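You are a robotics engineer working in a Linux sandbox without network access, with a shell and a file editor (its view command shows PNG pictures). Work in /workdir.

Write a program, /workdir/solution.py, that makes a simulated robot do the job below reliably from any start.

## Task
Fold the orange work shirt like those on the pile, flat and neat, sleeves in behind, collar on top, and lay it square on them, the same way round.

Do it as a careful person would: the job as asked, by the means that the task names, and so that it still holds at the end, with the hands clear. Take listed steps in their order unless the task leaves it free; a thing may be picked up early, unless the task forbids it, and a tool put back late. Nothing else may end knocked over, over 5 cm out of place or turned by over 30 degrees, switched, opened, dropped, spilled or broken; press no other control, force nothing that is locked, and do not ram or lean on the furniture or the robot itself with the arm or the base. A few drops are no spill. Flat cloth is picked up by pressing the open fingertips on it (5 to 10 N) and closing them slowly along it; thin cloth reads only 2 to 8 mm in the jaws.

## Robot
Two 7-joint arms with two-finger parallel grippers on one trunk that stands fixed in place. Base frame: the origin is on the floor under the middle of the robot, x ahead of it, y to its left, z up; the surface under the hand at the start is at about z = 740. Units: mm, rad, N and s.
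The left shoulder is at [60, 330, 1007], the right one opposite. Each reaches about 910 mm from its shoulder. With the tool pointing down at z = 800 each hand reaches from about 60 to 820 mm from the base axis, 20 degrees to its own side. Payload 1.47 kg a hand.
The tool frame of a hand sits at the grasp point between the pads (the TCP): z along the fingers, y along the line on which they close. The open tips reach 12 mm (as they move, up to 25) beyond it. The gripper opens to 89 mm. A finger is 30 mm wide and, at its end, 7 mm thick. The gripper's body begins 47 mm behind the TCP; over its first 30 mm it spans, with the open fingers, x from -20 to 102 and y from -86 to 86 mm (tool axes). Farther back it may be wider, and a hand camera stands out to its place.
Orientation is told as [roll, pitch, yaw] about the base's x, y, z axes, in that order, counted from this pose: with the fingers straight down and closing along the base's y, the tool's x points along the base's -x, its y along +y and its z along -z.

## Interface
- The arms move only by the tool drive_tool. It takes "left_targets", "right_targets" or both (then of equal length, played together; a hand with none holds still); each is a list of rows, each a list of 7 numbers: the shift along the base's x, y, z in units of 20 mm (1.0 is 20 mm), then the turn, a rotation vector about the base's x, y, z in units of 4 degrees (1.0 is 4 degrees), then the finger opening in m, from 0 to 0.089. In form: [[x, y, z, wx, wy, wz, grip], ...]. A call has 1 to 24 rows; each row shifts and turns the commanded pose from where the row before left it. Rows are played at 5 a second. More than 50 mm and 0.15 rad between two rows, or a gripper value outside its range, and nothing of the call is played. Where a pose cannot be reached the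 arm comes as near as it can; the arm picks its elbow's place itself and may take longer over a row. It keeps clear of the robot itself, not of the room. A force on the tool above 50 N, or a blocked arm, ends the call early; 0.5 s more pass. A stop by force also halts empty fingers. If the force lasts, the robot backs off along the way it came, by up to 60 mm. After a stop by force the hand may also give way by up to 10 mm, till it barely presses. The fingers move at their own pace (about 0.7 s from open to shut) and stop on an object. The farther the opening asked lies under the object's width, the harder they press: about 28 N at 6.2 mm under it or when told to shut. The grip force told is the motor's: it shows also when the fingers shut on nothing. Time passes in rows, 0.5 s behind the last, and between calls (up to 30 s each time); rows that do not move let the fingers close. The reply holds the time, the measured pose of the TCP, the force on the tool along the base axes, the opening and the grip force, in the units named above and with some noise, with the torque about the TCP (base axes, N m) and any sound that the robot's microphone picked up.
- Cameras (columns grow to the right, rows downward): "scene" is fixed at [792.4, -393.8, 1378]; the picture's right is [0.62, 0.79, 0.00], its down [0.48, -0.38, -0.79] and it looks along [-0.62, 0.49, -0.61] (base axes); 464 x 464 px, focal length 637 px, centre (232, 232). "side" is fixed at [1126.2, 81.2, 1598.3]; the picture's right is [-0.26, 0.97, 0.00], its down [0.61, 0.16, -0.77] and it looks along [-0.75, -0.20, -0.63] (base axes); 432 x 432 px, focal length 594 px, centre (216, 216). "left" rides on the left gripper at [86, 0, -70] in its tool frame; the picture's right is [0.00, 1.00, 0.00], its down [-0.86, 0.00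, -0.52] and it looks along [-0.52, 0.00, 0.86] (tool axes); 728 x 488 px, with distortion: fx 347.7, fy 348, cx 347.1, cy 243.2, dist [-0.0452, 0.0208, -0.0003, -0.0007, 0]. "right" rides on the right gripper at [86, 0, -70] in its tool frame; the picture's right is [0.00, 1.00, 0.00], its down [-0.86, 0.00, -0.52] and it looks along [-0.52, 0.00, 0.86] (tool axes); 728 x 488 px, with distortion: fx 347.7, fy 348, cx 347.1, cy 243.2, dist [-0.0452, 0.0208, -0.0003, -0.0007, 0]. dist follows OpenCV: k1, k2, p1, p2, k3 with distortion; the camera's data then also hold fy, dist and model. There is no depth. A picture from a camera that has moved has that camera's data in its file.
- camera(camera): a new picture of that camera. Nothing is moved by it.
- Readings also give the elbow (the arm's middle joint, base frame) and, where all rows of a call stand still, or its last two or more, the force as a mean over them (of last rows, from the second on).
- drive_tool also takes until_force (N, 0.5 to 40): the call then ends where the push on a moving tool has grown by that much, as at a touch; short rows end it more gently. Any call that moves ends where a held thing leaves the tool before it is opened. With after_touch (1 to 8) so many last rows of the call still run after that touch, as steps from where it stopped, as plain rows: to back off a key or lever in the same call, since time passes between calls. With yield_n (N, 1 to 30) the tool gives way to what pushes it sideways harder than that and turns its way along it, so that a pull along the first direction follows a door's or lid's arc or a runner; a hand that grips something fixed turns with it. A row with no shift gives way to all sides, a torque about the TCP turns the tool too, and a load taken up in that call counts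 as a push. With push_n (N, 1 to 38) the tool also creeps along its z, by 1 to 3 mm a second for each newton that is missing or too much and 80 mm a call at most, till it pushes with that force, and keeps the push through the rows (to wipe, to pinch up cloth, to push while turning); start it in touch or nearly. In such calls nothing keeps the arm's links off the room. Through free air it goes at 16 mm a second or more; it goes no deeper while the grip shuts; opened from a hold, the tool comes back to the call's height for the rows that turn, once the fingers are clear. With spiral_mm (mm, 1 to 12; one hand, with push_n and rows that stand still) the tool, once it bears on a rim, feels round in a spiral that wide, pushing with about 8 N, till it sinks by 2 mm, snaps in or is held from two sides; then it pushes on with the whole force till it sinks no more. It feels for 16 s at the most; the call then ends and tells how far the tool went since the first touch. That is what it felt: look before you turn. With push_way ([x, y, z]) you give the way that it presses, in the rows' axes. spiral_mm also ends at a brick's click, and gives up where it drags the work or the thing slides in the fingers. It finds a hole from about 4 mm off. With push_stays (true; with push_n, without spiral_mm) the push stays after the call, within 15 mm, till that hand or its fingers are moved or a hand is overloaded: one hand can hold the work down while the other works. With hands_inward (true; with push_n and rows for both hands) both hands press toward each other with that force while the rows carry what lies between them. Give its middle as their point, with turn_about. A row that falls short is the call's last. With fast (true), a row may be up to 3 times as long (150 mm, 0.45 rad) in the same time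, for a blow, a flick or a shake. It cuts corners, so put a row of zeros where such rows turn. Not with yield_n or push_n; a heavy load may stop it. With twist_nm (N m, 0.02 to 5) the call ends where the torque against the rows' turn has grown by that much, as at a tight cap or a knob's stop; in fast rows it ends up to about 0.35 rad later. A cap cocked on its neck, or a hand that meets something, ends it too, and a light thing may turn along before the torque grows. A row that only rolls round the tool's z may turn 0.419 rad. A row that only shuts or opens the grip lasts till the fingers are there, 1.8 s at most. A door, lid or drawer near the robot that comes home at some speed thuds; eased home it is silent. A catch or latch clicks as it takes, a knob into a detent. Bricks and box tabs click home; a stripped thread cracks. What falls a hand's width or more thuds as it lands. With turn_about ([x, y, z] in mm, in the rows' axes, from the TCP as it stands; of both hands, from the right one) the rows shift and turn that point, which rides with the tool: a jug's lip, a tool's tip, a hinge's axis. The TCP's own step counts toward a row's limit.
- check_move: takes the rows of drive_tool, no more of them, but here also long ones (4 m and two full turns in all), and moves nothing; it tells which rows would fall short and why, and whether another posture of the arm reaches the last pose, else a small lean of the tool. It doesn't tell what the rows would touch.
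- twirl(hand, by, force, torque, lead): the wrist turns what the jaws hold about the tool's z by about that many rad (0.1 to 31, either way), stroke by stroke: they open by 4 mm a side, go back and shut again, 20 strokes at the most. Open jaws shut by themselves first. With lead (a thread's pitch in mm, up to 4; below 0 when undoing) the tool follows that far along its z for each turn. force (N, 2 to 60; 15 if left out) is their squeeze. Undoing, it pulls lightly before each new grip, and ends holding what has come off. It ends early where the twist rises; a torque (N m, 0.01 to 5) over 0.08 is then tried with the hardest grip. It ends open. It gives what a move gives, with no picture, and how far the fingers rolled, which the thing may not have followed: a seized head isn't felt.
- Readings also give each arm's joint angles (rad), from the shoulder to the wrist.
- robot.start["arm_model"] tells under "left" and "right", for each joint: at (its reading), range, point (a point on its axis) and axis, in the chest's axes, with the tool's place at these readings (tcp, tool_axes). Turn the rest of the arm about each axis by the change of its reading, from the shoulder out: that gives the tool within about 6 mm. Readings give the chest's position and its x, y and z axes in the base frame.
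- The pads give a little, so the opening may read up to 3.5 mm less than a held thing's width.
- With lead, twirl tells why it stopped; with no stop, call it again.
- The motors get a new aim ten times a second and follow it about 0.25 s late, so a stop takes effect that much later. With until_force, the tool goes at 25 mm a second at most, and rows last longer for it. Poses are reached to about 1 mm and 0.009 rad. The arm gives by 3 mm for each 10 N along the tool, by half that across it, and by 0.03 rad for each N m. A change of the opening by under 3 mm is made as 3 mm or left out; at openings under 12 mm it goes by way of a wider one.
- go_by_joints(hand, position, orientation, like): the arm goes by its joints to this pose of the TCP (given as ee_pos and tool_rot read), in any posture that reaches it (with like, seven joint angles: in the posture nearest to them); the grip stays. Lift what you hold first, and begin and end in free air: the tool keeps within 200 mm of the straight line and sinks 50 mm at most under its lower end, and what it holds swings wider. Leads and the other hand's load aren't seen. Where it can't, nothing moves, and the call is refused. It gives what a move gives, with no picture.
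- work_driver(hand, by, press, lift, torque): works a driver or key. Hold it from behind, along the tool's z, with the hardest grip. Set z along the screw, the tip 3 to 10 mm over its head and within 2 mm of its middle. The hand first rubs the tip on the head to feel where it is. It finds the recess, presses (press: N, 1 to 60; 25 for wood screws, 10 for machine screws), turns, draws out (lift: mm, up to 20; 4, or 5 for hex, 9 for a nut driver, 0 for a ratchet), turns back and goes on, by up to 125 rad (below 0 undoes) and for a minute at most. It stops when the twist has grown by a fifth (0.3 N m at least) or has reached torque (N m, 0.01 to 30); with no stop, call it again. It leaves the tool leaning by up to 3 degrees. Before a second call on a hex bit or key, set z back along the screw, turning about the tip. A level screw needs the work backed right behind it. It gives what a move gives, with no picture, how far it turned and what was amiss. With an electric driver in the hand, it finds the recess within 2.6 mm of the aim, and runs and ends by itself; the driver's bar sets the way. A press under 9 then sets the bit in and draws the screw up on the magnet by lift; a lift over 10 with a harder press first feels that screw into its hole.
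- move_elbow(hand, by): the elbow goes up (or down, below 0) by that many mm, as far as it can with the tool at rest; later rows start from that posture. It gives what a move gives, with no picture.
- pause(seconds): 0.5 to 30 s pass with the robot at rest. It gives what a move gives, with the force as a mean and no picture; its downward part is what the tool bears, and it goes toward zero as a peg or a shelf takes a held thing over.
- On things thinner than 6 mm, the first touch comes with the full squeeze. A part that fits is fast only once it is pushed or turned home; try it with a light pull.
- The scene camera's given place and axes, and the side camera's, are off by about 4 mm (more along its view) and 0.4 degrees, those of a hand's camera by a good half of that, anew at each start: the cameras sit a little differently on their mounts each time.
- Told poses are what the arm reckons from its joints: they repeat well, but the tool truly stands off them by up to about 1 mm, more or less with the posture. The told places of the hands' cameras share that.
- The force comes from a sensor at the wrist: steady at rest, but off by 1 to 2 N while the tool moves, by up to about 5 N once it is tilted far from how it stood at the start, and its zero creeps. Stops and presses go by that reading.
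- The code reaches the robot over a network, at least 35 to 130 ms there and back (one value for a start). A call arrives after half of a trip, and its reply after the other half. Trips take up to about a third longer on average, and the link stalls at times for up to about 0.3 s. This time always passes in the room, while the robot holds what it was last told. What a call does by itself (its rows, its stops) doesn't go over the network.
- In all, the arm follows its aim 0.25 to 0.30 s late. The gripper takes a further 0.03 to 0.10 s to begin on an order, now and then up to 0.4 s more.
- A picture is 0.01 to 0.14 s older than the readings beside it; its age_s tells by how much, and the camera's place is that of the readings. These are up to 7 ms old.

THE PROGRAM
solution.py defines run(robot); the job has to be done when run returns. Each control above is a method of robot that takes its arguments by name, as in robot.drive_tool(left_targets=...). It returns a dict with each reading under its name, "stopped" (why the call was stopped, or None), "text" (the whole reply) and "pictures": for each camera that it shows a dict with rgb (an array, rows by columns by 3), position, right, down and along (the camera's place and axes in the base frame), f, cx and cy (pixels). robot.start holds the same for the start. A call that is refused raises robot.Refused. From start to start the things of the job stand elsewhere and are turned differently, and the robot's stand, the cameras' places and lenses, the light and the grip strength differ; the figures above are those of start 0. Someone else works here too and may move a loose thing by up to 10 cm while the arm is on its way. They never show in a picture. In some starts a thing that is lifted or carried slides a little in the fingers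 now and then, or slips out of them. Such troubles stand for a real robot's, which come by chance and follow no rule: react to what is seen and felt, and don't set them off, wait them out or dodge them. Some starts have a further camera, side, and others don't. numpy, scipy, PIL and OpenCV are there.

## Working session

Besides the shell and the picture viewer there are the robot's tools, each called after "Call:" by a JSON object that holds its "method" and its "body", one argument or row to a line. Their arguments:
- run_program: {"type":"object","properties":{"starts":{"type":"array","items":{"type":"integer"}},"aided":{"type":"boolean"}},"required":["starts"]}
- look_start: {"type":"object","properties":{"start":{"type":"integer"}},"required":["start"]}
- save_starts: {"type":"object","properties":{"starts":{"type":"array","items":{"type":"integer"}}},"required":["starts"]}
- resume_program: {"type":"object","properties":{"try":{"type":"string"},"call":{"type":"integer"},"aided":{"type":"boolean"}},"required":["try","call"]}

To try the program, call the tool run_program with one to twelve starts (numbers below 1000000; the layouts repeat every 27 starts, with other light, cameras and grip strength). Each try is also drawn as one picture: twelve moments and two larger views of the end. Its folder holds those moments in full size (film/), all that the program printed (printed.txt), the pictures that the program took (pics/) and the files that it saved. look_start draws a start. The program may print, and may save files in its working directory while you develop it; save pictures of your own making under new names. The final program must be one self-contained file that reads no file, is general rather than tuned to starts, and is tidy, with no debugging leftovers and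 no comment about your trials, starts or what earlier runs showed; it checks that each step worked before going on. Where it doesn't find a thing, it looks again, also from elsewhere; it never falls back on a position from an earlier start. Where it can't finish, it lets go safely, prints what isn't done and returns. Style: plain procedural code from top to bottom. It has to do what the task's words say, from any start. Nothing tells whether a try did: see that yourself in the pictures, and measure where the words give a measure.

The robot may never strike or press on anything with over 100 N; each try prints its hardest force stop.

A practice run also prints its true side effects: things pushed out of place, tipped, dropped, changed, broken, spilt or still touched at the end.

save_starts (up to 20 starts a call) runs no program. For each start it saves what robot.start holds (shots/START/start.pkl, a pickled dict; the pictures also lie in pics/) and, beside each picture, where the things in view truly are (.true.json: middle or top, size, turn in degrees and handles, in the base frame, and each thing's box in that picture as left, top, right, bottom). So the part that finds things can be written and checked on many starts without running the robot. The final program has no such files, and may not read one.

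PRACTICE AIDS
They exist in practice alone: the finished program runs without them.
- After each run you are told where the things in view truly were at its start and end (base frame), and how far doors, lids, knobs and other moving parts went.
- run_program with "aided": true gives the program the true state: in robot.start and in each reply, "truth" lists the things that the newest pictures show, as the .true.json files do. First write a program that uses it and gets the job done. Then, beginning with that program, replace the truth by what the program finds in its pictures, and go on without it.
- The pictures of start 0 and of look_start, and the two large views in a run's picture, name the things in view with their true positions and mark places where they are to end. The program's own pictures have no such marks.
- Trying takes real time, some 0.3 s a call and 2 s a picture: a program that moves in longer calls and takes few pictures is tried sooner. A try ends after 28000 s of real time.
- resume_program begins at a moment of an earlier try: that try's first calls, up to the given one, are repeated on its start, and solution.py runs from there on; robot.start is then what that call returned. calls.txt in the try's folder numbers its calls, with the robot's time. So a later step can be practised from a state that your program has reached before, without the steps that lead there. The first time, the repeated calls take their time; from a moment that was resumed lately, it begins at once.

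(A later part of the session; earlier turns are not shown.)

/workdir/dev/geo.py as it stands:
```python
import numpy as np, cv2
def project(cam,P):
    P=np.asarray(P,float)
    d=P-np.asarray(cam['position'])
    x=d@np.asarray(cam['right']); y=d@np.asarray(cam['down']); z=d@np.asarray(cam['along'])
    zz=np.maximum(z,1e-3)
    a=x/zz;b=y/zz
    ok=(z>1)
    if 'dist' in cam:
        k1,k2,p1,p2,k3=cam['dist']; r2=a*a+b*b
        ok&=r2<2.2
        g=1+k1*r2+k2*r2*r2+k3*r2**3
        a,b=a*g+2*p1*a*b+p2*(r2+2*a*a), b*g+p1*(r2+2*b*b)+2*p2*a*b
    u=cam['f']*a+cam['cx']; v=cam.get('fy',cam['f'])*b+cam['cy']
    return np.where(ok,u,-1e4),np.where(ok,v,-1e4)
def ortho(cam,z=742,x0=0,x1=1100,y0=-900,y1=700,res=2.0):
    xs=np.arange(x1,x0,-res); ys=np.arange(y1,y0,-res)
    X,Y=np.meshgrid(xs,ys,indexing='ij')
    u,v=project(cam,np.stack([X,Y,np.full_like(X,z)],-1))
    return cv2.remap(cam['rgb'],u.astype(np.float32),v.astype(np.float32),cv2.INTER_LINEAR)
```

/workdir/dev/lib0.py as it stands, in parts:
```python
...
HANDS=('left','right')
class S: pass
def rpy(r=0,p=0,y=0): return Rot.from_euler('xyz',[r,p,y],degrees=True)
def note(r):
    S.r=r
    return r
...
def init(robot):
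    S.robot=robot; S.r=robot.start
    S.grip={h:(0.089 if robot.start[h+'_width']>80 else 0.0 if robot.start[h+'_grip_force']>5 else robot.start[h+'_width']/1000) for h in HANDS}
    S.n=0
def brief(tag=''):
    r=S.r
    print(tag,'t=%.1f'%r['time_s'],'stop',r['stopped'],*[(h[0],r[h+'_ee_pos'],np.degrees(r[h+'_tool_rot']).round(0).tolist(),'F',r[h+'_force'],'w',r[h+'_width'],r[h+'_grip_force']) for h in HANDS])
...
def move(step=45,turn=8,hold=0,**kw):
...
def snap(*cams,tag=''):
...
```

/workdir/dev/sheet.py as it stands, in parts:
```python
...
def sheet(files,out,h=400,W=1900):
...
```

```bash
cd /workdir; cat >> dev/lib0.py <<'E'
def tool(yaw=0,tilt=0,toward=0):
    """camera on the side 'yaw' (deg from +x); fingers lean by 'tilt' toward the heading 'toward'"""
    a=np.radians(toward)
    return Rot.from_rotvec(np.radians(tilt)*np.array([np.sin(a),-np.cos(a),0]))*rpy(0,0,180+yaw)
def joints(tag=''):
    print('   J',tag,*[(h[0],S.r[h+'_joint angles'],S.r[h+'_elbow']) for h in HANDS])
def home():
    for h,s in (('left',1),('right',-1)):
        note(S.robot.go_by_joints(hand=h,position=[450,s*250,1300],orientation=tool(0,31).as_euler('xyz').tolist(),like=[0.29,-0.49,0,1.73,-0.15,1.38,0.28]))
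E
cat > dev/e2.py <<'E'
def run(robot):
    init(robot)
    t0=time.time()
    home(); brief('home'); joints()
    snap('left','right')
    move(left=([420,150,1300],None),right=([420,-450,1300],None)); brief(); joints()
    snap('left','right')
    move(left=([400,50,1080],None),right=([400,-500,1100],None)); brief(); joints()
    snap('left','right')
    print('real',time.time()-t0)
    for L,R in [(([620,200,880],tool()),([660,-130,880],tool())),
                (([620,200,1400],tool(0,45)),([620,-200,1400],tool(0,45))),
                (([350,200,1400],tool(0,45)),([350,-200,1400],tool(0,45))),
                (([720,150,880],tool()),([350,-180,880],tool())),
                (([750,400,1300],tool(0,30)),([750,-200,1200],tool(0,30))),
                (([330,400,880],tool()),([330,-200,880],tool())),
                (([380,-200,880],tool(-45,20,-90)),([620,-200,880],tool())),
                (([380,100,1100],tool(0,0,-90)),([620,100,1100],tool(45,20,60))),
                (([380,330,880],tool(0,0,-90)),([620,330,880],tool(45,40,60))),
                ]:
        move(left=L,right=R); print('want',L[0],R[0]); brief(); joints()
        print(S.r['text'].split('\n')[-1])
    print('real',time.time()-t0)
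E
cat dev/lib0.py dev/e2.py > solution.py
```

```text
(no output)
```

Call:
{"method": "run_program", "body": {
  "starts": [17,1,23,8],
  "aided": true
}}

```text
start 17: the program ran to its end; ended at 41 s after 19 calls; force stops 0; side effects: none; picture: runs/005_start17/film.png
truly, at the start (base frame, mm): orange work shirt middle [488.0, 48.0, 759.0], its own corners (two of the hem, then the upper outer ends) [[419.0, 288.0, 742.0], [396.0, -158.0, 745.0], [567.0, -135.0, 741.0], [516.0, 246.0, 741.0]], the middle of its top edge [594.0, 22.0, 742.0], 37% lying open; folded orange work shirt middle [473.0, -483.0, 789.0], turned -75.0 degrees; folded orange work shirt middle [479.0, -478.0, 769.0], turned -74.0 degrees; folded orange work shirt middle [476.0, -482.0, 749.0], turned -77.0 degrees
truly, at the end (base frame, mm): orange work shirt middle [488.0, 48.0, 759.0], its own corners (two of the hem, then the upper outer ends) [[419.0, 288.0, 742.0], [396.0, -158.0, 745.0], [567.0, -135.0, 741.0], [516.0, 246.0, 741.0]], the middle of its top edge [594.0, 22.0, 742.0], 37% lying open
3.0, -385.2, 1297.0])
chest axes: [[1.0, 0.0, -0.0001], [0.0, 1.0, 0.0], [0.0001, 0.0, 1.0]]
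want [750, 400, 1300] [750, -200, 1200]
 t=28.2 stop None ('l', [742.4, 344.2, 1205.4], [0.0, 23.0, 180.0], 'F', [0.0, 0.1, -0.2], 'w', 88.8, 0.0) ('r', [683.3, -196.4, 1146.1], [0.0, 25.0, -180.0], 'F', [-0.1, 0.3, 0.1], 'w', 88.8, 0.0)
   J  ('l', [-0.044, 0.731, 0.07, 0.415, -0.045, 1.588, -0.016], [295.1, 335.9, 1190.2]) ('r', [0.565, 0.257, -0.389, 1.381, 0.007, 1.098, 0.206], [172.9, -281.9, 1278.0])
chest axes: [[1.0, 0.0001, 0.0], [-0.0001, 1.0, 0.0], [0.0, 0.0, 1.0]]
want [330, 400, 880] [330, -200, 880]
 t=31.5 stop None ('l', [329.6, 400.0, 880.1], [0.0, 0.0, -180.0], 'F', [0.2, -0.2, 0.2], 'w', 88.8, 0.0) ('r', [330.7, -200.3, 879.6], [0.0, 0.0, 180.0], 'F', [0.2, 0.1, 0.2], 'w', 88.8, 0.0)
   J  ('l', [-0.211, -0.569, -0.045, 2.819, -0.03, 0.888, -0.229], [-52.2, 308.9, 1281.9]) ('r', [0.742, -0.49, -0.302, 2.752, -0.187, 0.867, 0.6], [0.9, -405.0, 1289.2])
chest axes: [[1.0, 0.0, -0.0003], [0.0, 1.0, -0.0001], [0.0003, 0.0001, 1.0]]
want [380, -200, 880] [620, -200, 880]
 t=35.6 stop None ('l', [379.7, -200.8, 878.7], [14.0, 14.0, 137.0], 'F', [-0.2, -0.2, 0.3], 'w', 88.8, 0.1) ('r', [620.0, -200.4, 879.6], [0.0, 0.0, -180.0], 'F', [-0.2, 0.1, 0.0], 'w', 88.8, 0.0)
   J  ('l', [0.571, 0.454, 0.457, 1.864, 0.002, 0.579, 0.178], [190.9, 218.0, 1250.0]) ('r', [0.6, 0.468, -0.44, 1.723, 0.229, 0.998, 0.075], [216.0, -250.1, 1247.1])
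chest axes: [[1.0, 0.0, 0.0], [0.0, 1.0, 0.0], [0.0, 0.0, 1.0]]
want [380, 100, 1100] [620, 100, 1100]
 t=38.0 stop None ('l', [379.0, 99.6, 1100.2], [0.0, 0.0, 180.0], 'F', [-0.4, 0.2, -0.2], 'w', 88.8, 0.1) ('r', [620.1, 100.1, 1100.4], [-5.0, 19.0, -136.0], 'F', [0.2, -0.3, -0.2], 'w', 88.8, 0.0)
   J  ('l', [0.302, -0.297, 0.265, 1.953, 0.082, 1.473, 0.546], [20.0, 328.2, 1302.0]) ('r', [0.674, 0.675, -0.138, 0.812, 0.248, 1.356, -0.225], [239.9, -196.0, 1202.9])
chest axes: [[1.0, 0.0, 0.0], [0.0, 1.0, 0.0001], [0.0, -0.0001, 1.0]]
want [380, 330, 880] [620, 330, 880]
 t=40.6 stop None ('l', [380.5, 330.2, 880.0], [-0.0, -0.0, 180.0], 'F', [0.0, -0.1, 0.0], 'w', 88.8, 0.1) ('r', [618.8, 326.9, 877.7], [-12.0, 39.0, -139.0], 'F', [0.4, -0.5, -0.4], 'w', 88.8, 0.0)
   J  ('l', [0.096, -0.386, -0.094, 2.686, -0.054, 0.846, 0.038], [-1.0, 341.1, 1298.3]) ('r', [0.84, 1.435, 0.017, 0.288, 0.173, 0.74, -0.037], [257.9, -107.9, 994.9])
chest axes: [[1.0, 0.0, -0.0001], [0.0, 1.0, 0.0], [0.0001, 0.0, 1.0]]
real 67.64064383506775

start 1: the program ran to its end; ended at 42 s after 19 calls; force stops 0; side effects: none; picture: runs/005_start1/film.png
truly, at the start (base frame, mm): orange work shirt middle [405.0, -105.0, 759.0], its own corners (two of the hem, then the upper outer ends) [[354.0, 140.0, 742.0], [298.0, -304.0, 745.0], [471.0, -293.0, 741.0], [448.0, 90.0, 741.0]], the middle of its top edge [509.0, -139.0, 742.0], 37% lying open; folded orange work shirt middle [546.0, -624.0, 789.0], turned -75.0 degrees; folded orange work shirt middle [552.0, -620.0, 769.0], turned -73.0 degrees; folded orange work shirt middle [549.0, -624.0, 749.0], turned -76.0 degrees
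truly, at the end (base frame, mm): orange work shirt middle [405.0, -105.0, 759.0], its own corners (two of the hem, then the upper outer ends) [[354.0, 140.0, 742.0], [298.0, -304.0, 745.0], [471.0, -293.0, 741.0], [448.0, 90.0, 741.0]], the middle of its top edge [509.0, -139.0, 742.0], 37% lying open
1, 0.841, 0.599], [22.0, -384.0, 1297.1])
chest axes: [[1.0, 0.0, 0.0], [0.0, 1.0, 0.0], [0.0, 0.0, 1.0]]
want [750, 400, 1300] [750, -200, 1200]
 t=27.6 stop None ('l', [741.6, 343.8, 1206.3], [0.0, 23.0, -180.0], 'F', [-0.3, -0.2, 0.0], 'w', 89.0, 0.0) ('r', [682.3, -197.5, 1146.6], [-0.0, 25.0, -180.0], 'F', [0.1, 0.1, 0.4], 'w', 89.0, 0.1)
   J  ('l', [-0.04, 0.73, 0.054, 0.415, -0.028, 1.59, -0.014], [294.0, 337.0, 1191.0]) ('r', [0.62, 0.26, -0.459, 1.381, 0.038, 1.101, 0.185], [172.1, -279.1, 1277.8])
chest axes: [[1.0, 0.0001, 0.0], [-0.0001, 1.0, 0.0], [0.0, 0.0, 1.0]]
want [330, 400, 880] [330, -200, 880]
 t=31.7 stop None ('l', [330.6, 399.8, 878.3], [-0.0, 0.0, 180.0], 'F', [0.0, 0.1, 0.1], 'w', 89.0, 0.0) ('r', [329.8, -200.0, 880.2], [0.0, 0.0, -180.0], 'F', [0.0, 0.2, 0.1], 'w', 89.0, 0.0)
   J  ('l', [-0.204, -0.559, -0.049, 2.819, -0.037, 0.878, -0.223], [-49.0, 310.0, 1283.1]) ('r', [0.735, -0.489, -0.29, 2.749, -0.182, 0.873, 0.593], [1.2, -404.1, 1289.2])
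chest axes: [[1.0, 0.0, 0.0], [0.0, 1.0, 0.0], [0.0, 0.0, 1.0]]
want [380, -200, 880] [620, -200, 880]
 t=35.9 stop None ('l', [379.0, -199.3, 879.8], [14.0, 14.0, 137.0], 'F', [-0.1, -0.1, 0.1], 'w', 89.0, 0.0) ('r', [619.4, -199.8, 879.9], [-0.0, -0.0, -180.0], 'F', [0.2, 0.4, 0.0], 'w', 89.0, 0.0)
   J  ('l', [0.571, 0.447, 0.456, 1.868, 0.014, 0.583, 0.161], [190.0, 218.8, 1250.9]) ('r', [0.597, 0.469, -0.435, 1.719, 0.232, 1.005, 0.075], [217.0, -250.0, 1247.2])
chest axes: [[1.0, 0.0, 0.0], [0.0, 1.0, 0.0], [0.0, 0.0, 1.0]]
want [380, 100, 1100] [620, 100, 1100]
 t=39.1 stop None ('l', [379.4, 98.9, 1099.9], [-0.0, 0.0, -180.0], 'F', [0.2, 0.1, -0.1], 'w', 89.0, 0.1) ('r', [619.6, 99.6, 1101.0], [-5.0, 19.0, -136.0], 'F', [0.0, 0.4, 0.4], 'w', 89.0, 0.0)
   J  ('l', [0.312, -0.291, 0.265, 1.948, 0.07, 1.475, 0.564], [22.0, 328.0, 1301.9]) ('r', [0.679, 0.651, -0.14, 0.855, 0.243, 1.325, -0.225], [235.2, -198.0, 1208.9])
chest axes: [[1.0, 0.0, 0.0], [0.0, 1.0, 0.0], [0.0, 0.0, 1.0]]
want [380, 330, 880] [620, 330, 880]
 t=41.9 stop None ('l', [380.4, 331.0, 878.9], [0.0, -0.0, 180.0], 'F', [0.1, 0.1, -0.1], 'w', 89.0, 0.0) ('r', [618.1, 329.1, 877.4], [-12.0, 38.0, -139.0], 'F', [0.7, 0.4, -0.4], 'w', 89.0, 0.0)
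   J  ('l', [0.105, -0.384, -0.112, 2.688, -0.051, 0.84, 0.031], [-1.1, 341.9, 1298.1]) ('r', [0.822, 1.374, 0.106, 0.405, 0.084, 0.684, -0.028], [259.1, -108.0, 1013.2])
chest axes: [[1.0, 0.0001, -0.0001], [-0.0001, 1.0, 0.0], [0.0001, 0.0, 1.0]]
real 67.92867350578308

start 23: the program ran to its end; ended at 45 s after 19 calls; force stops 0; side effects: none; picture: runs/005_start23/film.png
truly, at the start (base frame, mm): orange work shirt middle [508.0, -93.0, 759.0], its own corners (two of the hem, then the upper outer ends) [[370.0, 116.0, 742.0], [483.0, -316.0, 745.0], [639.0, -243.0, 741.0], [475.0, 105.0, 741.0]], the middle of its top edge [617.0, -85.0, 742.0], 37% lying open; folded orange work shirt middle [650.0, -602.0, 789.0], turned -97.0 degrees
truly, at the end (base frame, mm): orange work shirt middle [508.0, -93.0, 759.0], its own corners (two of the hem, then the upper outer ends) [[370.0, 116.0, 742.0], [483.0, -316.0, 745.0], [639.0, -243.0, 741.0], [475.0, 105.0, 741.0]], the middle of its top edge [617.0, -85.0, 742.0], 37% lying open
 -0.147, 0.841, 0.6], [25.0, -383.9, 1298.1])
chest axes: [[1.0, 0.0, 0.0], [0.0, 1.0, 0.0], [0.0, 0.0, 1.0]]
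want [750, 400, 1300] [750, -200, 1200]
 t=30.4 stop None ('l', [741.5, 342.8, 1203.8], [0.0, 23.0, 180.0], 'F', [0.4, 0.1, 0.1], 'w', 88.8, 0.0) ('r', [683.4, -196.3, 1146.7], [-0.0, 25.0, -180.0], 'F', [0.1, 0.0, 0.0], 'w', 88.8, 0.0)
   J  ('l', [-0.035, 0.782, 0.07, 0.323, -0.049, 1.634, -0.012], [303.9, 335.0, 1178.0]) ('r', [0.571, 0.255, -0.398, 1.384, 0.017, 1.093, 0.201], [173.0, -282.0, 1277.8])
chest axes: [[1.0, 0.0001, 0.0], [-0.0001, 1.0, 0.0], [0.0, 0.0, 1.0]]
want [330, 400, 880] [330, -200, 880]
 t=34.6 stop None ('l', [330.3, 400.3, 879.2], [0.0, 0.0, 180.0], 'F', [-0.1, 0.0, 0.8], 'w', 88.8, 0.0) ('r', [330.3, -200.7, 880.5], [0.0, -0.0, 180.0], 'F', [0.4, -0.1, -0.2], 'w', 88.8, 0.2)
   J  ('l', [-0.215, -0.562, -0.047, 2.819, -0.024, 0.881, -0.241], [-50.1, 308.9, 1283.0]) ('r', [0.747, -0.49, -0.305, 2.747, -0.187, 0.876, 0.599], [2.1, -404.9, 1289.1])
chest axes: [[1.0, 0.0, 0.0], [0.0, 1.0, 0.0], [0.0, 0.0, 1.0]]
want [380, -200, 880] [620, -200, 880]
 t=38.8 stop None ('l', [379.4, -199.8, 880.4], [14.0, 14.0, 137.0], 'F', [0.4, 0.0, 0.2], 'w', 88.8, 0.0) ('r', [619.6, -199.5, 880.3], [0.0, -0.0, 180.0], 'F', [0.4, 0.0, -0.1], 'w', 88.8, 0.1)
   J  ('l', [0.565, 0.449, 0.463, 1.864, 0.005, 0.585, 0.175], [190.9, 219.1, 1251.2]) ('r', [0.609, 0.471, -0.449, 1.716, 0.234, 1.009, 0.08], [216.9, -248.0, 1246.0])
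chest axes: [[1.0, 0.0, 0.0], [0.0, 1.0, 0.0], [0.0, 0.0, 1.0]]
want [380, 100, 1100] [620, 100, 1100]
 t=42.1 stop None ('l', [380.0, 99.1, 1100.1], [0.0, -0.0, 180.0], 'F', [-0.1, 0.2, 0.2], 'w', 88.8, 0.0) ('r', [620.5, 99.5, 1098.3], [-5.0, 20.0, -136.0], 'F', [-0.4, -0.4, -0.1], 'w', 88.8, 0.0)
   J  ('l', [0.305, -0.288, 0.265, 1.944, 0.079, 1.478, 0.548], [23.1, 327.1, 1302.1]) ('r', [0.679, 0.654, -0.147, 0.857, 0.253, 1.323, -0.236], [236.0, -198.1, 1208.0])
chest axes: [[1.0, 0.0, 0.0001], [0.0, 1.0, 0.0], [-0.0001, 0.0, 1.0]]
want [380, 330, 880] [620, 330, 880]
 t=44.7 stop None ('l', [380.0, 330.5, 879.4], [0.0, 0.0, -180.0], 'F', [0.1, -0.3, 0.5], 'w', 88.8, 0.0) ('r', [619.3, 325.4, 884.0], [-12.0, 38.0, -139.0], 'F', [0.1, 0.0, 0.0], 'w', 88.8, 0.0)
   J  ('l', [0.094, -0.393, -0.098, 2.697, -0.051, 0.833, 0.04], [-2.9, 340.8, 1297.8]) ('r', [0.853, 1.332, -0.058, 0.452, 0.283, 0.691, -0.082], [258.3, -108.1, 1025.0])
chest axes: [[1.0, 0.0, 0.0], [0.0, 1.0, 0.0], [0.0, 0.0, 1.0]]
real 73.06272578239441

start 8: the program ran to its end; ended at 42 s after 19 calls; force stops 0; side effects: none; picture: runs/005_start8/film.png
truly, at the start (base frame, mm): orange work shirt middle [544.0, 87.0, 759.0], its own corners (two of the hem, then the upper outer ends) [[520.0, 336.0, 742.0], [418.0, -99.0, 745.0], [590.0, -106.0, 741.0], [607.0, 277.0, 741.0]], the middle of its top edge [644.0, 43.0, 742.0], 37% lying open; folded orange work shirt middle [570.0, -438.0, 789.0], turned -101.0 degrees; folded orange work shirt middle [582.0, -439.0, 769.0], turned -100.0 degrees; folded orange work shirt middle [575.0, -441.0, 749.0], turned -103.0 degrees
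truly, at the end (base frame, mm): orange work shirt middle [544.0, 87.0, 759.0], its own corners (two of the hem, then the upper outer ends) [[520.0, 336.0, 742.0], [418.0, -99.0, 745.0], [590.0, -106.0, 741.0], [607.0, 277.0, 741.0]], the middle of its top edge [644.0, 43.0, 742.0], 37% lying open
6, 0.6], [26.1, -383.1, 1298.0])
chest axes: [[1.0, 0.0, 0.0001], [0.0, 1.0, 0.0001], [-0.0001, -0.0001, 1.0]]
want [750, 400, 1300] [750, -200, 1200]
 t=29.2 stop None ('l', [740.8, 348.6, 1209.8], [0.0, 24.0, 180.0], 'F', [-0.1, 0.9, 0.3], 'w', 88.8, 0.1) ('r', [682.1, -196.9, 1146.6], [-0.0, 25.0, -180.0], 'F', [-0.2, 0.6, -2.2], 'w', 88.8, 0.1)
   J  ('l', [-0.052, 0.726, 0.079, 0.412, -0.049, 1.59, -0.017], [294.1, 337.7, 1191.0]) ('r', [0.628, 0.26, -0.469, 1.384, 0.042, 1.098, 0.183], [171.2, -278.1, 1278.1])
chest axes: [[1.0, 0.0, 0.0], [0.0, 1.0, 0.0], [0.0, 0.0, 1.0]]
want [330, 400, 880] [330, -200, 880]
 t=33.2 stop None ('l', [330.3, 399.9, 880.2], [0.0, 0.0, -180.0], 'F', [0.0, -0.3, -0.2], 'w', 88.8, 0.0) ('r', [330.8, -200.8, 880.2], [-0.0, 0.0, 180.0], 'F', [0.2, 0.2, -0.1], 'w', 88.8, 0.1)
   J  ('l', [-0.188, -0.564, -0.068, 2.815, -0.045, 0.888, -0.216], [-50.9, 311.8, 1283.0]) ('r', [0.735, -0.492, -0.298, 2.751, -0.18, 0.869, 0.586], [1.1, -405.0, 1289.1])
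chest axes: [[1.0, 0.0, 0.0], [0.0, 1.0, 0.0], [0.0, 0.0, 1.0]]
want [380, -200, 880] [620, -200, 880]
 t=36.6 stop None ('l', [380.2, -200.2, 879.9], [14.0, 14.0, 137.0], 'F', [0.3, -0.2, 0.4], 'w', 88.8, 0.1) ('r', [620.1, -199.0, 880.0], [-0.0, -0.0, -180.0], 'F', [-0.1, -0.1, 0.4], 'w', 88.8, 0.1)
   J  ('l', [0.588, 0.449, 0.438, 1.859, 0.014, 0.59, 0.173], [189.0, 216.9, 1250.0]) ('r', [0.611, 0.476, -0.452, 1.712, 0.241, 1.012, 0.072], [216.9, -248.0, 1245.9])
chest axes: [[1.0, 0.0, 0.0], [0.0, 1.0, -0.0001], [0.0, 0.0001, 1.0]]
want [380, 100, 1100] [620, 100, 1100]
 t=39.7 stop None ('l', [379.5, 100.0, 1100.1], [0.0, 0.0, 180.0], 'F', [-0.1, -0.2, 0.0], 'w', 88.8, 0.1) ('r', [620.5, 99.2, 1099.8], [-5.0, 19.0, -136.0], 'F', [0.4, 0.5, -0.2], 'w', 88.8, 0.0)
   J  ('l', [0.326, -0.295, 0.248, 1.951, 0.072, 1.473, 0.55], [21.9, 329.2, 1301.9]) ('r', [0.686, 0.661, -0.155, 0.84, 0.251, 1.337, -0.227], [235.9, -196.0, 1206.0])
chest axes: [[1.0, 0.0, 0.0], [0.0, 1.0, 0.0], [0.0, 0.0, 1.0]]
want [380, 330, 880] [620, 330, 880]
 t=42.3 stop None ('l', [380.3, 331.0, 880.0], [0.0, -0.0, -180.0], 'F', [0.0, -0.2, 0.0], 'w', 88.8, 0.0) ('r', [617.3, 328.4, 879.0], [-12.0, 38.0, -139.0], 'F', [0.1, 1.0, -1.0], 'w', 88.8, 0.0)
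   J  ('l', [0.113, -0.389, -0.119, 2.69, -0.059, 0.841, 0.044], [-2.1, 343.0, 1298.0]) ('r', [0.864, 1.367, -0.091, 0.407, 0.318, 0.698, -0.086], [257.0, -107.1, 1014.9])
chest axes: [[1.0, 0.0, 0.0], [0.0, 1.0, 0.0], [0.0, 0.0, 1.0]]
real 69.93943381309509
```

```bash
cd /workdir; ls runs; grep -v truth runs/*_start1/printed.txt | cut -c1-330; grep real runs/*/printed.txt
```

```text
003_start1
004_start17
005_start1
005_start17
005_start23
005_start8
home t=7.4 stop None ('l', [450.0, 250.1, 1300.5], [-0.0, 31.0, 180.0], 'F', [0.1, 0.1, -0.3], 'w', 89.0, 0.1) ('r', [450.4, -250.4, 1300.2], [0.0, 31.0, 180.0], 'F', [-0.2, 0.2, 0.7], 'w', 89.0, 0.0)
   J  ('l', [0.276, -0.483, 0.007, 1.726, -0.145, 1.381, 0.269], [-27.1, 353.9, 1291.0]) ('r', [0.279, -0.487, 0.005, 1.731, -0.148, 1.375, 0.278], [-27.1, -355.0, 1289.9])
 t=9.2 stop None ('l', [419.6, 149.6, 1299.9], [-0.0, 31.0, 180.0], 'F', [0.2, -0.5, -0.2], 'w', 89.0, 0.1) ('r', [419.3, -449.4, 1299.5], [-0.0, 31.0, -180.0], 'F', [-0.2, 0.1, 0.2], 'w', 89.0, 0.0)
   J  ('l', [0.291, -0.443, 0.222, 1.672, -0.166, 1.429, 0.496], [-19.0, 342.0, 1294.1]) ('r', [0.258, -0.606, -0.377, 1.756, -0.152, 1.412, -0.136], [-58.0, -381.1, 1275.8])
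 t=11.2 stop None ('l', [399.6, 50.3, 1079.3], [-0.0, 31.0, 180.0], 'F', [-0.3, -0.3, 0.2], 'w', 89.0, 0.0) ('r', [399.8, -500.3, 1100.9], [-0.0, 31.0, 180.0], 'F', [-0.4, 0.1, 0.5], 'w', 89.0, 0.1)
   J  ('l', [0.305, -0.478, 0.464, 2.295, -0.208, 0.89, 0.864], [-36.0, 336.1, 1288.9]) ('r', [0.15, -0.857, -0.548, 2.442, -0.284, 0.953, -0.236], [-125.9, -385.9, 1233.0])
real 23.89066743850708
want [620, 200, 880] [660, -130, 880]
 t=14.4 stop None ('l', [621.2, 200.7, 881.0], [0.0, -0.0, -180.0], 'F', [0.1, -0.2, 0.8], 'w', 89.0, 0.1) ('r', [660.8, -127.8, 881.3], [0.0, 0.0, 180.0], 'F', [0.1, 0.4, 0.8], 'w', 89.0, 0.3)
   J  ('l', [0.091, 0.44, 0.155, 1.716, -0.07, 0.991, 0.271], [230.1, 306.2, 1249.9]) ('r', [0.44, 0.646, -0.159, 1.389, 0.101, 1.115, 0.271], [261.1, -245.1, 1210.1])
chest axes: [[1.0, 0.0, 0.0002], [0.0, 1.0, 0.0], [-0.0002, 0.0, 1.0]]
want [620, 200, 1400] [620, -200, 1400]
 t=17.6 stop None ('l', [619.4, 198.8, 1398.9], [-0.0, 45.0, 180.0], 'F', [0.0, 0.1, -0.1], 'w', 89.0, 0.0) ('r', [620.2, -201.2, 1398.7], [0.0, 45.0, -180.0], 'F', [-0.1, -0.1, 1.1], 'w', 89.0, 0.1)
   J  ('l', [0.164, 0.126, 0.187, 0.948, -0.272, 1.326, 0.3], [145.0, 305.9, 1291.0]) ('r', [0.473, 0.117, -0.194, 0.963, -0.187, 1.307, 0.264], [140.9, -300.0, 1292.0])
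chest axes: [[1.0, 0.0, 0.0], [0.0, 1.0, 0.0], [0.0, 0.0, 1.0]]
want [350, 200, 1400] [350, -200, 1400]
 t=20.4 stop None ('l', [350.3, 201.1, 1400.1], [0.0, 45.0, -180.0], 'F', [-0.6, -0.1, -0.1], 'w', 89.0, 0.0) ('r', [350.9, -200.1, 1398.9], [-0.0, 45.0, 180.0], 'F', [-0.1, 0.2, 0.7], 'w', 89.0, 0.1)
   J  ('l', [0.229, -0.674, 0.208, 1.628, -0.178, 1.449, 0.396], [-81.0, 351.9, 1267.9]) ('r', [0.646, -0.632, 0.066, 1.611, -0.442, 1.525, 0.586], [-45.8, -405.8, 1274.1])
chest axes: [[1.0, 0.0, 0.0], [0.0, 1.0, 0.0], [0.0, 0.0, 1.0]]
want [720, 150, 880] [350, -180, 880]
 t=24.8 stop None ('l', [719.7, 149.9, 880.3], [-1.0, 0.0, -180.0], 'F', [-0.2, 0.2, 0.0], 'w', 89.0, 0.0) ('r', [348.7, -179.4, 881.4], [0.0, 0.0, 180.0], 'F', [0.0, 0.2, 0.2], 'w', 89.0, 0.0)
   J  ('l', [0.208, 0.871, 0.117, 1.009, -0.103, 1.265, 0.316], [311.1, 271.1, 1155.9]) ('r', [0.747, -0.387, -0.265, 2.676, -0.141, 0.841, 0.599], [22.0, -384.0, 1297.1])
chest axes: [[1.0, 0.0, 0.0], [0.0, 1.0, 0.0], [0.0, 0.0, 1.0]]
want [750, 400, 1300] [750, -200, 1200]
 t=27.6 stop None ('l', [741.6, 343.8, 1206.3], [0.0, 23.0, -180.0], 'F', [-0.3, -0.2, 0.0], 'w', 89.0, 0.0) ('r', [682.3, -197.5, 1146.6], [-0.0, 25.0, -180.0], 'F', [0.1, 0.1, 0.4], 'w', 89.0, 0.1)
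   J  ('l', [-0.04, 0.73, 0.054, 0.415, -0.028, 1.59, -0.014], [294.0, 337.0, 1191.0]) ('r', [0.62, 0.26, -0.459, 1.381, 0.038, 1.101, 0.185], [172.1, -279.1, 1277.8])
chest axes: [[1.0, 0.0001, 0.0], [-0.0001, 1.0, 0.0], [0.0, 0.0, 1.0]]
want [330, 400, 880] [330, -200, 880]
 t=31.7 stop None ('l', [330.6, 399.8, 878.3], [-0.0, 0.0, 180.0], 'F', [0.0, 0.1, 0.1], 'w', 89.0, 0.0) ('r', [329.8, -200.0, 880.2], [0.0, 0.0, -180.0], 'F', [0.0, 0.2, 0.1], 'w', 89.0, 0.0)
   J  ('l', [-0.204, -0.559, -0.049, 2.819, -0.037, 0.878, -0.223], [-49.0, 310.0, 1283.1]) ('r', [0.735, -0.489, -0.29, 2.749, -0.182, 0.873, 0.593], [1.2, -404.1, 1289.2])
chest axes: [[1.0, 0.0, 0.0], [0.0, 1.0, 0.0], [0.0, 0.0, 1.0]]
want [380, -200, 880] [620, -200, 880]
 t=35.9 stop None ('l', [379.0, -199.3, 879.8], [14.0, 14.0, 137.0], 'F', [-0.1, -0.1, 0.1], 'w', 89.0, 0.0) ('r', [619.4, -199.8, 879.9], [-0.0, -0.0, -180.0], 'F', [0.2, 0.4, 0.0], 'w', 89.0, 0.0)
   J  ('l', [0.571, 0.447, 0.456, 1.868, 0.014, 0.583, 0.161], [190.0, 218.8, 1250.9]) ('r', [0.597, 0.469, -0.435, 1.719, 0.232, 1.005, 0.075], [217.0, -250.0, 1247.2])
chest axes: [[1.0, 0.0, 0.0], [0.0, 1.0, 0.0], [0.0, 0.0, 1.0]]
want [380, 100, 1100] [620, 100, 1100]
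 t=39.1 stop None ('l', [379.4, 98.9, 1099.9], [-0.0, 0.0, -180.0], 'F', [0.2, 0.1, -0.1], 'w', 89.0, 0.1) ('r', [619.6, 99.6, 1101.0], [-5.0, 19.0, -136.0], 'F', [0.0, 0.4, 0.4], 'w', 89.0, 0.0)
   J  ('l', [0.312, -0.291, 0.265, 1.948, 0.07, 1.475, 0.564], [22.0, 328.0, 1301.9]) ('r', [0.679, 0.651, -0.14, 0.855, 0.243, 1.325, -0.225], [235.2, -198.0, 1208.9])
chest axes: [[1.0, 0.0, 0.0], [0.0, 1.0, 0.0], [0.0, 0.0, 1.0]]
want [380, 330, 880] [620, 330, 880]
 t=41.9 stop None ('l', [380.4, 331.0, 878.9], [0.0, -0.0, 180.0], 'F', [0.1, 0.1, -0.1], 'w', 89.0, 0.0) ('r', [618.1, 329.1, 877.4], [-12.0, 38.0, -139.0], 'F', [0.7, 0.4, -0.4], 'w', 89.0, 0.0)
   J  ('l', [0.105, -0.384, -0.112, 2.688, -0.051, 0.84, 0.031], [-1.1, 341.9, 1298.1]) ('r', [0.822, 1.374, 0.106, 0.405, 0.084, 0.684, -0.028], [259.1, -108.0, 1013.2])
chest axes: [[1.0, 0.0001, -0.0001], [-0.0001, 1.0, 0.0], [0.0001, 0.0, 1.0]]
real 67.92867350578308
runs/004_start17/printed.txt:real 6.62567925453186
runs/004_start17/printed.txt:real 294.9227304458618
runs/005_start1/printed.txt:real 23.89066743850708
runs/005_start1/printed.txt:real 67.92867350578308
runs/005_start17/printed.txt:real 24.239617586135864
runs/005_start17/printed.txt:real 67.64064383506775
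runs/005_start23/printed.txt:real 29.182690143585205
runs/005_start23/printed.txt:real 73.06272578239441
runs/005_start8/printed.txt:real 26.101123094558716
runs/005_start8/printed.txt:real 69.93943381309509
```

```bash
cd /workdir; ls runs/005_start17/pics | grep png | tr '\n' ' '; cat > dev/pic.py <<'E'
import json,cv2,numpy as np,glob
from geo import *
def load(f):
    c=json.load(open(f[:-4]+'.json')); c['rgb']=cv2.imread(f)[...,::-1].copy()
    for k in ('position','right','down','along'): c[k]=np.array(c[k])
    return c
def grid(im,x1,y1,res,step=100):
    im=im.copy()
    for x in range(-200,1400,step):
        r=int(round((x1-x)/res))
        if 0<=r<im.shape[0]: im[r,::6]=(0,255,0); cv2.putText(im,str(x),(0,r),0,.4,(255,255,0))
    for y in range(-1200,1200,step):
        r=int(round((y1-y)/res))
        if 0<=r<im.shape[1]: im[::6,r]=(0,255,0); cv2.putText(im,str(y),(r,12),0,.4,(255,255,0))
    return im
def og(f,z,x0,x1,y0,y1,res=1.0):
    return grid(ortho(load(f),z,x0,x1,y0,y1,res),x1,y1,res)[...,::-1].copy()
E
cd dev; python3 -c "
from pic import *; from sheet import sheet
fs=sorted(glob.glob('../runs/005_start17/pics/*.png'))[4:]
print(fs)
sheet([fs[0],fs[1],og(fs[4],745,300,760,-280,360,0.75),og(fs[5],797,230,730,-720,-250,0.75)],'/tmp/s.png',610)
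"
```

```text
000_left.png 000_right.png 000_scene.png 000_side.png 004_left.png 005_right.png 007_left.png 008_right.png 010_left.png 011_right.png ['../runs/005_start17/pics/004_left.png', '../runs/005_start17/pics/005_right.png', '../runs/005_start17/pics/007_left.png', '../runs/005_start17/pics/008_right.png', '../runs/005_start17/pics/010_left.png', '../runs/005_start17/pics/011_right.png']
```

View /tmp/s.png

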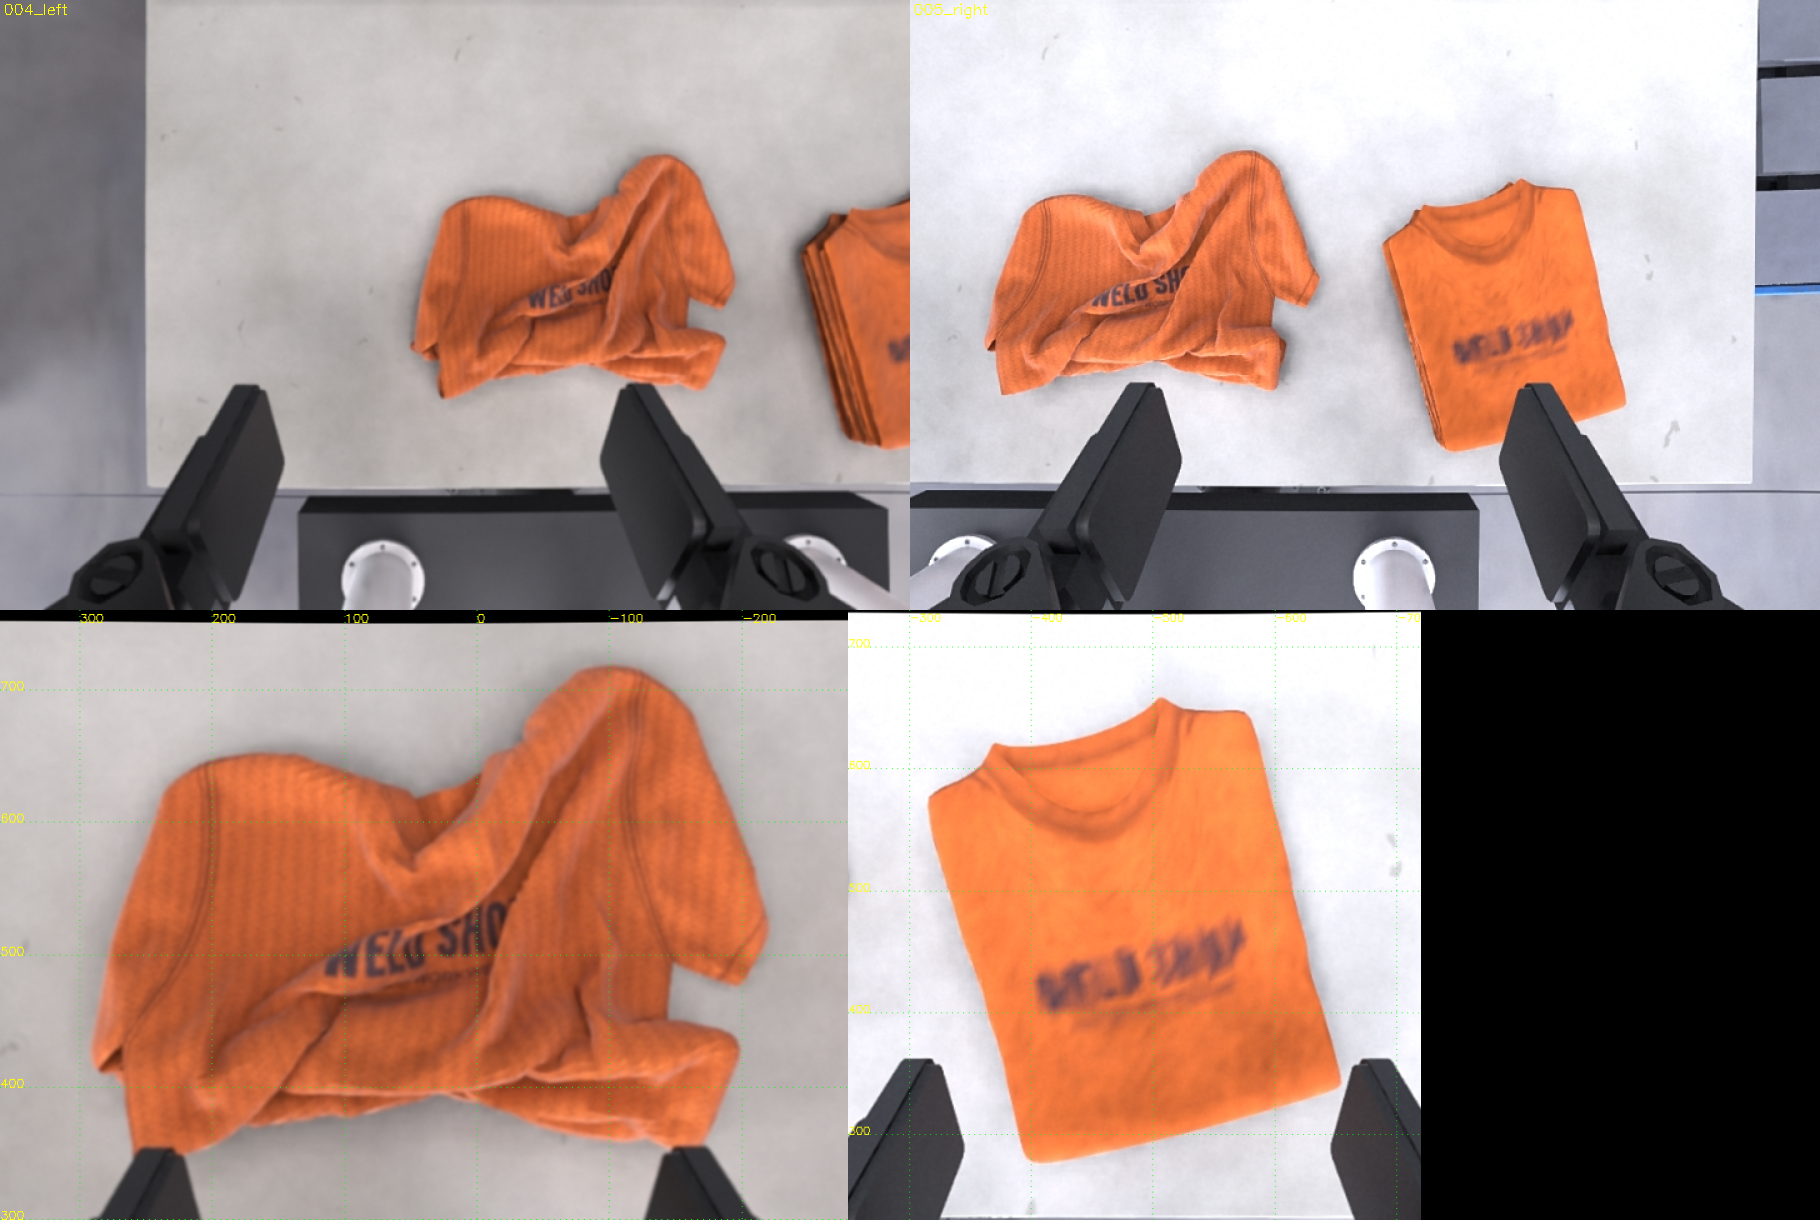

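```bash
cd /workdir/dev; cat > /tmp/t.py <<'E'
import sys; sys.path.insert(0,'/workdir/dev')
from pic import *; from sheet import sheet
for run,c,yaw in (('005_start17',(473,-483),15),('005_start1',(546,-624),15),('005_start23',(650,-602),-7),('005_start8',(570,-438),-11)):
    cams=[load(f'../runs/{run}/pics/{n}.png') for n in ('005_right','008_right','011_right')]
    best=[]
    for z in range(770,815,3):
        g=[cv2.GaussianBlur(ortho(k,z,c[0]-100,c[0]+130,c[1]-100,c[1]+100,1.0)[...,0].astype(np.float32),(0,0),1.5) for k in cams]
        g=[a-cv2.GaussianBlur(a,(0,0),10) for a in g]
        best.append((round(float(np.corrcoef(g[0].ravel(),g[1].ravel())[0,1]),2),round(float(np.corrcoef(g[0].ravel(),g[2].ravel())[0,1]),2),z))
    print(run,max(best),max(best,key=lambda b:b[1]))
    for z in (790,797):
        im=ortho(cams[1],z,c[0]-250,c[0]+250,c[1]-250,c[1]+250,1.0).astype(int)
        m=((im[...,0]-im[...,2])>60).astype(np.uint8)
        n,l,st,_=cv2.connectedComponentsWithStats(m); m=l==l[250,250]
        r,cc=np.nonzero(m); P=np.c_[250-r,250-cc]; a=np.radians(yaw)
        u=P@[np.cos(a),np.sin(a)]; v=P@[-np.sin(a),np.cos(a)]
        print('  ',z,u.min().round(),u.max().round(),v.min().round(),v.max().round())
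E
python3 /tmp/t.py;  python3 -c "
from pic import *; from sheet import sheet
sheet(['../shots/5/pics/000_right.png','../shots/3/pics/000_side.png'],'/tmp/s.png',900,2400)"
```

```text
005_start17 (0.95, 0.92, 791) (0.95, 0.92, 791)
   790 -179.0 180.0 -141.0 145.0
   797 -177.0 177.0 -139.0 144.0
005_start1 (0.98, 0.96, 791) (0.97, 0.97, 794)
   790 -186.0 174.0 -139.0 153.0
   797 -185.0 171.0 -135.0 154.0Traceback (most recent call last):
  File "/tmp/t.py", line 4, in <module>
    cams=[load(f'../runs/{run}/pics/{n}.png') for n in ('005_right','008_right','011_right')]
          ~~~~^^^^^^^^^^^^^^^^^^^^^^^^^^^^^^^
  File "/workdir/dev/pic.py", line 4, in load
    c=json.load(open(f[:-4]+'.json')); c['rgb']=cv2.imread(f)[...,::-1].copy()
                ~~~~^^^^^^^^^^^^^^^^
FileNotFoundError: [Errno 2] No such file or directory: '../runs/005_start23/pics/011_right.json'
```

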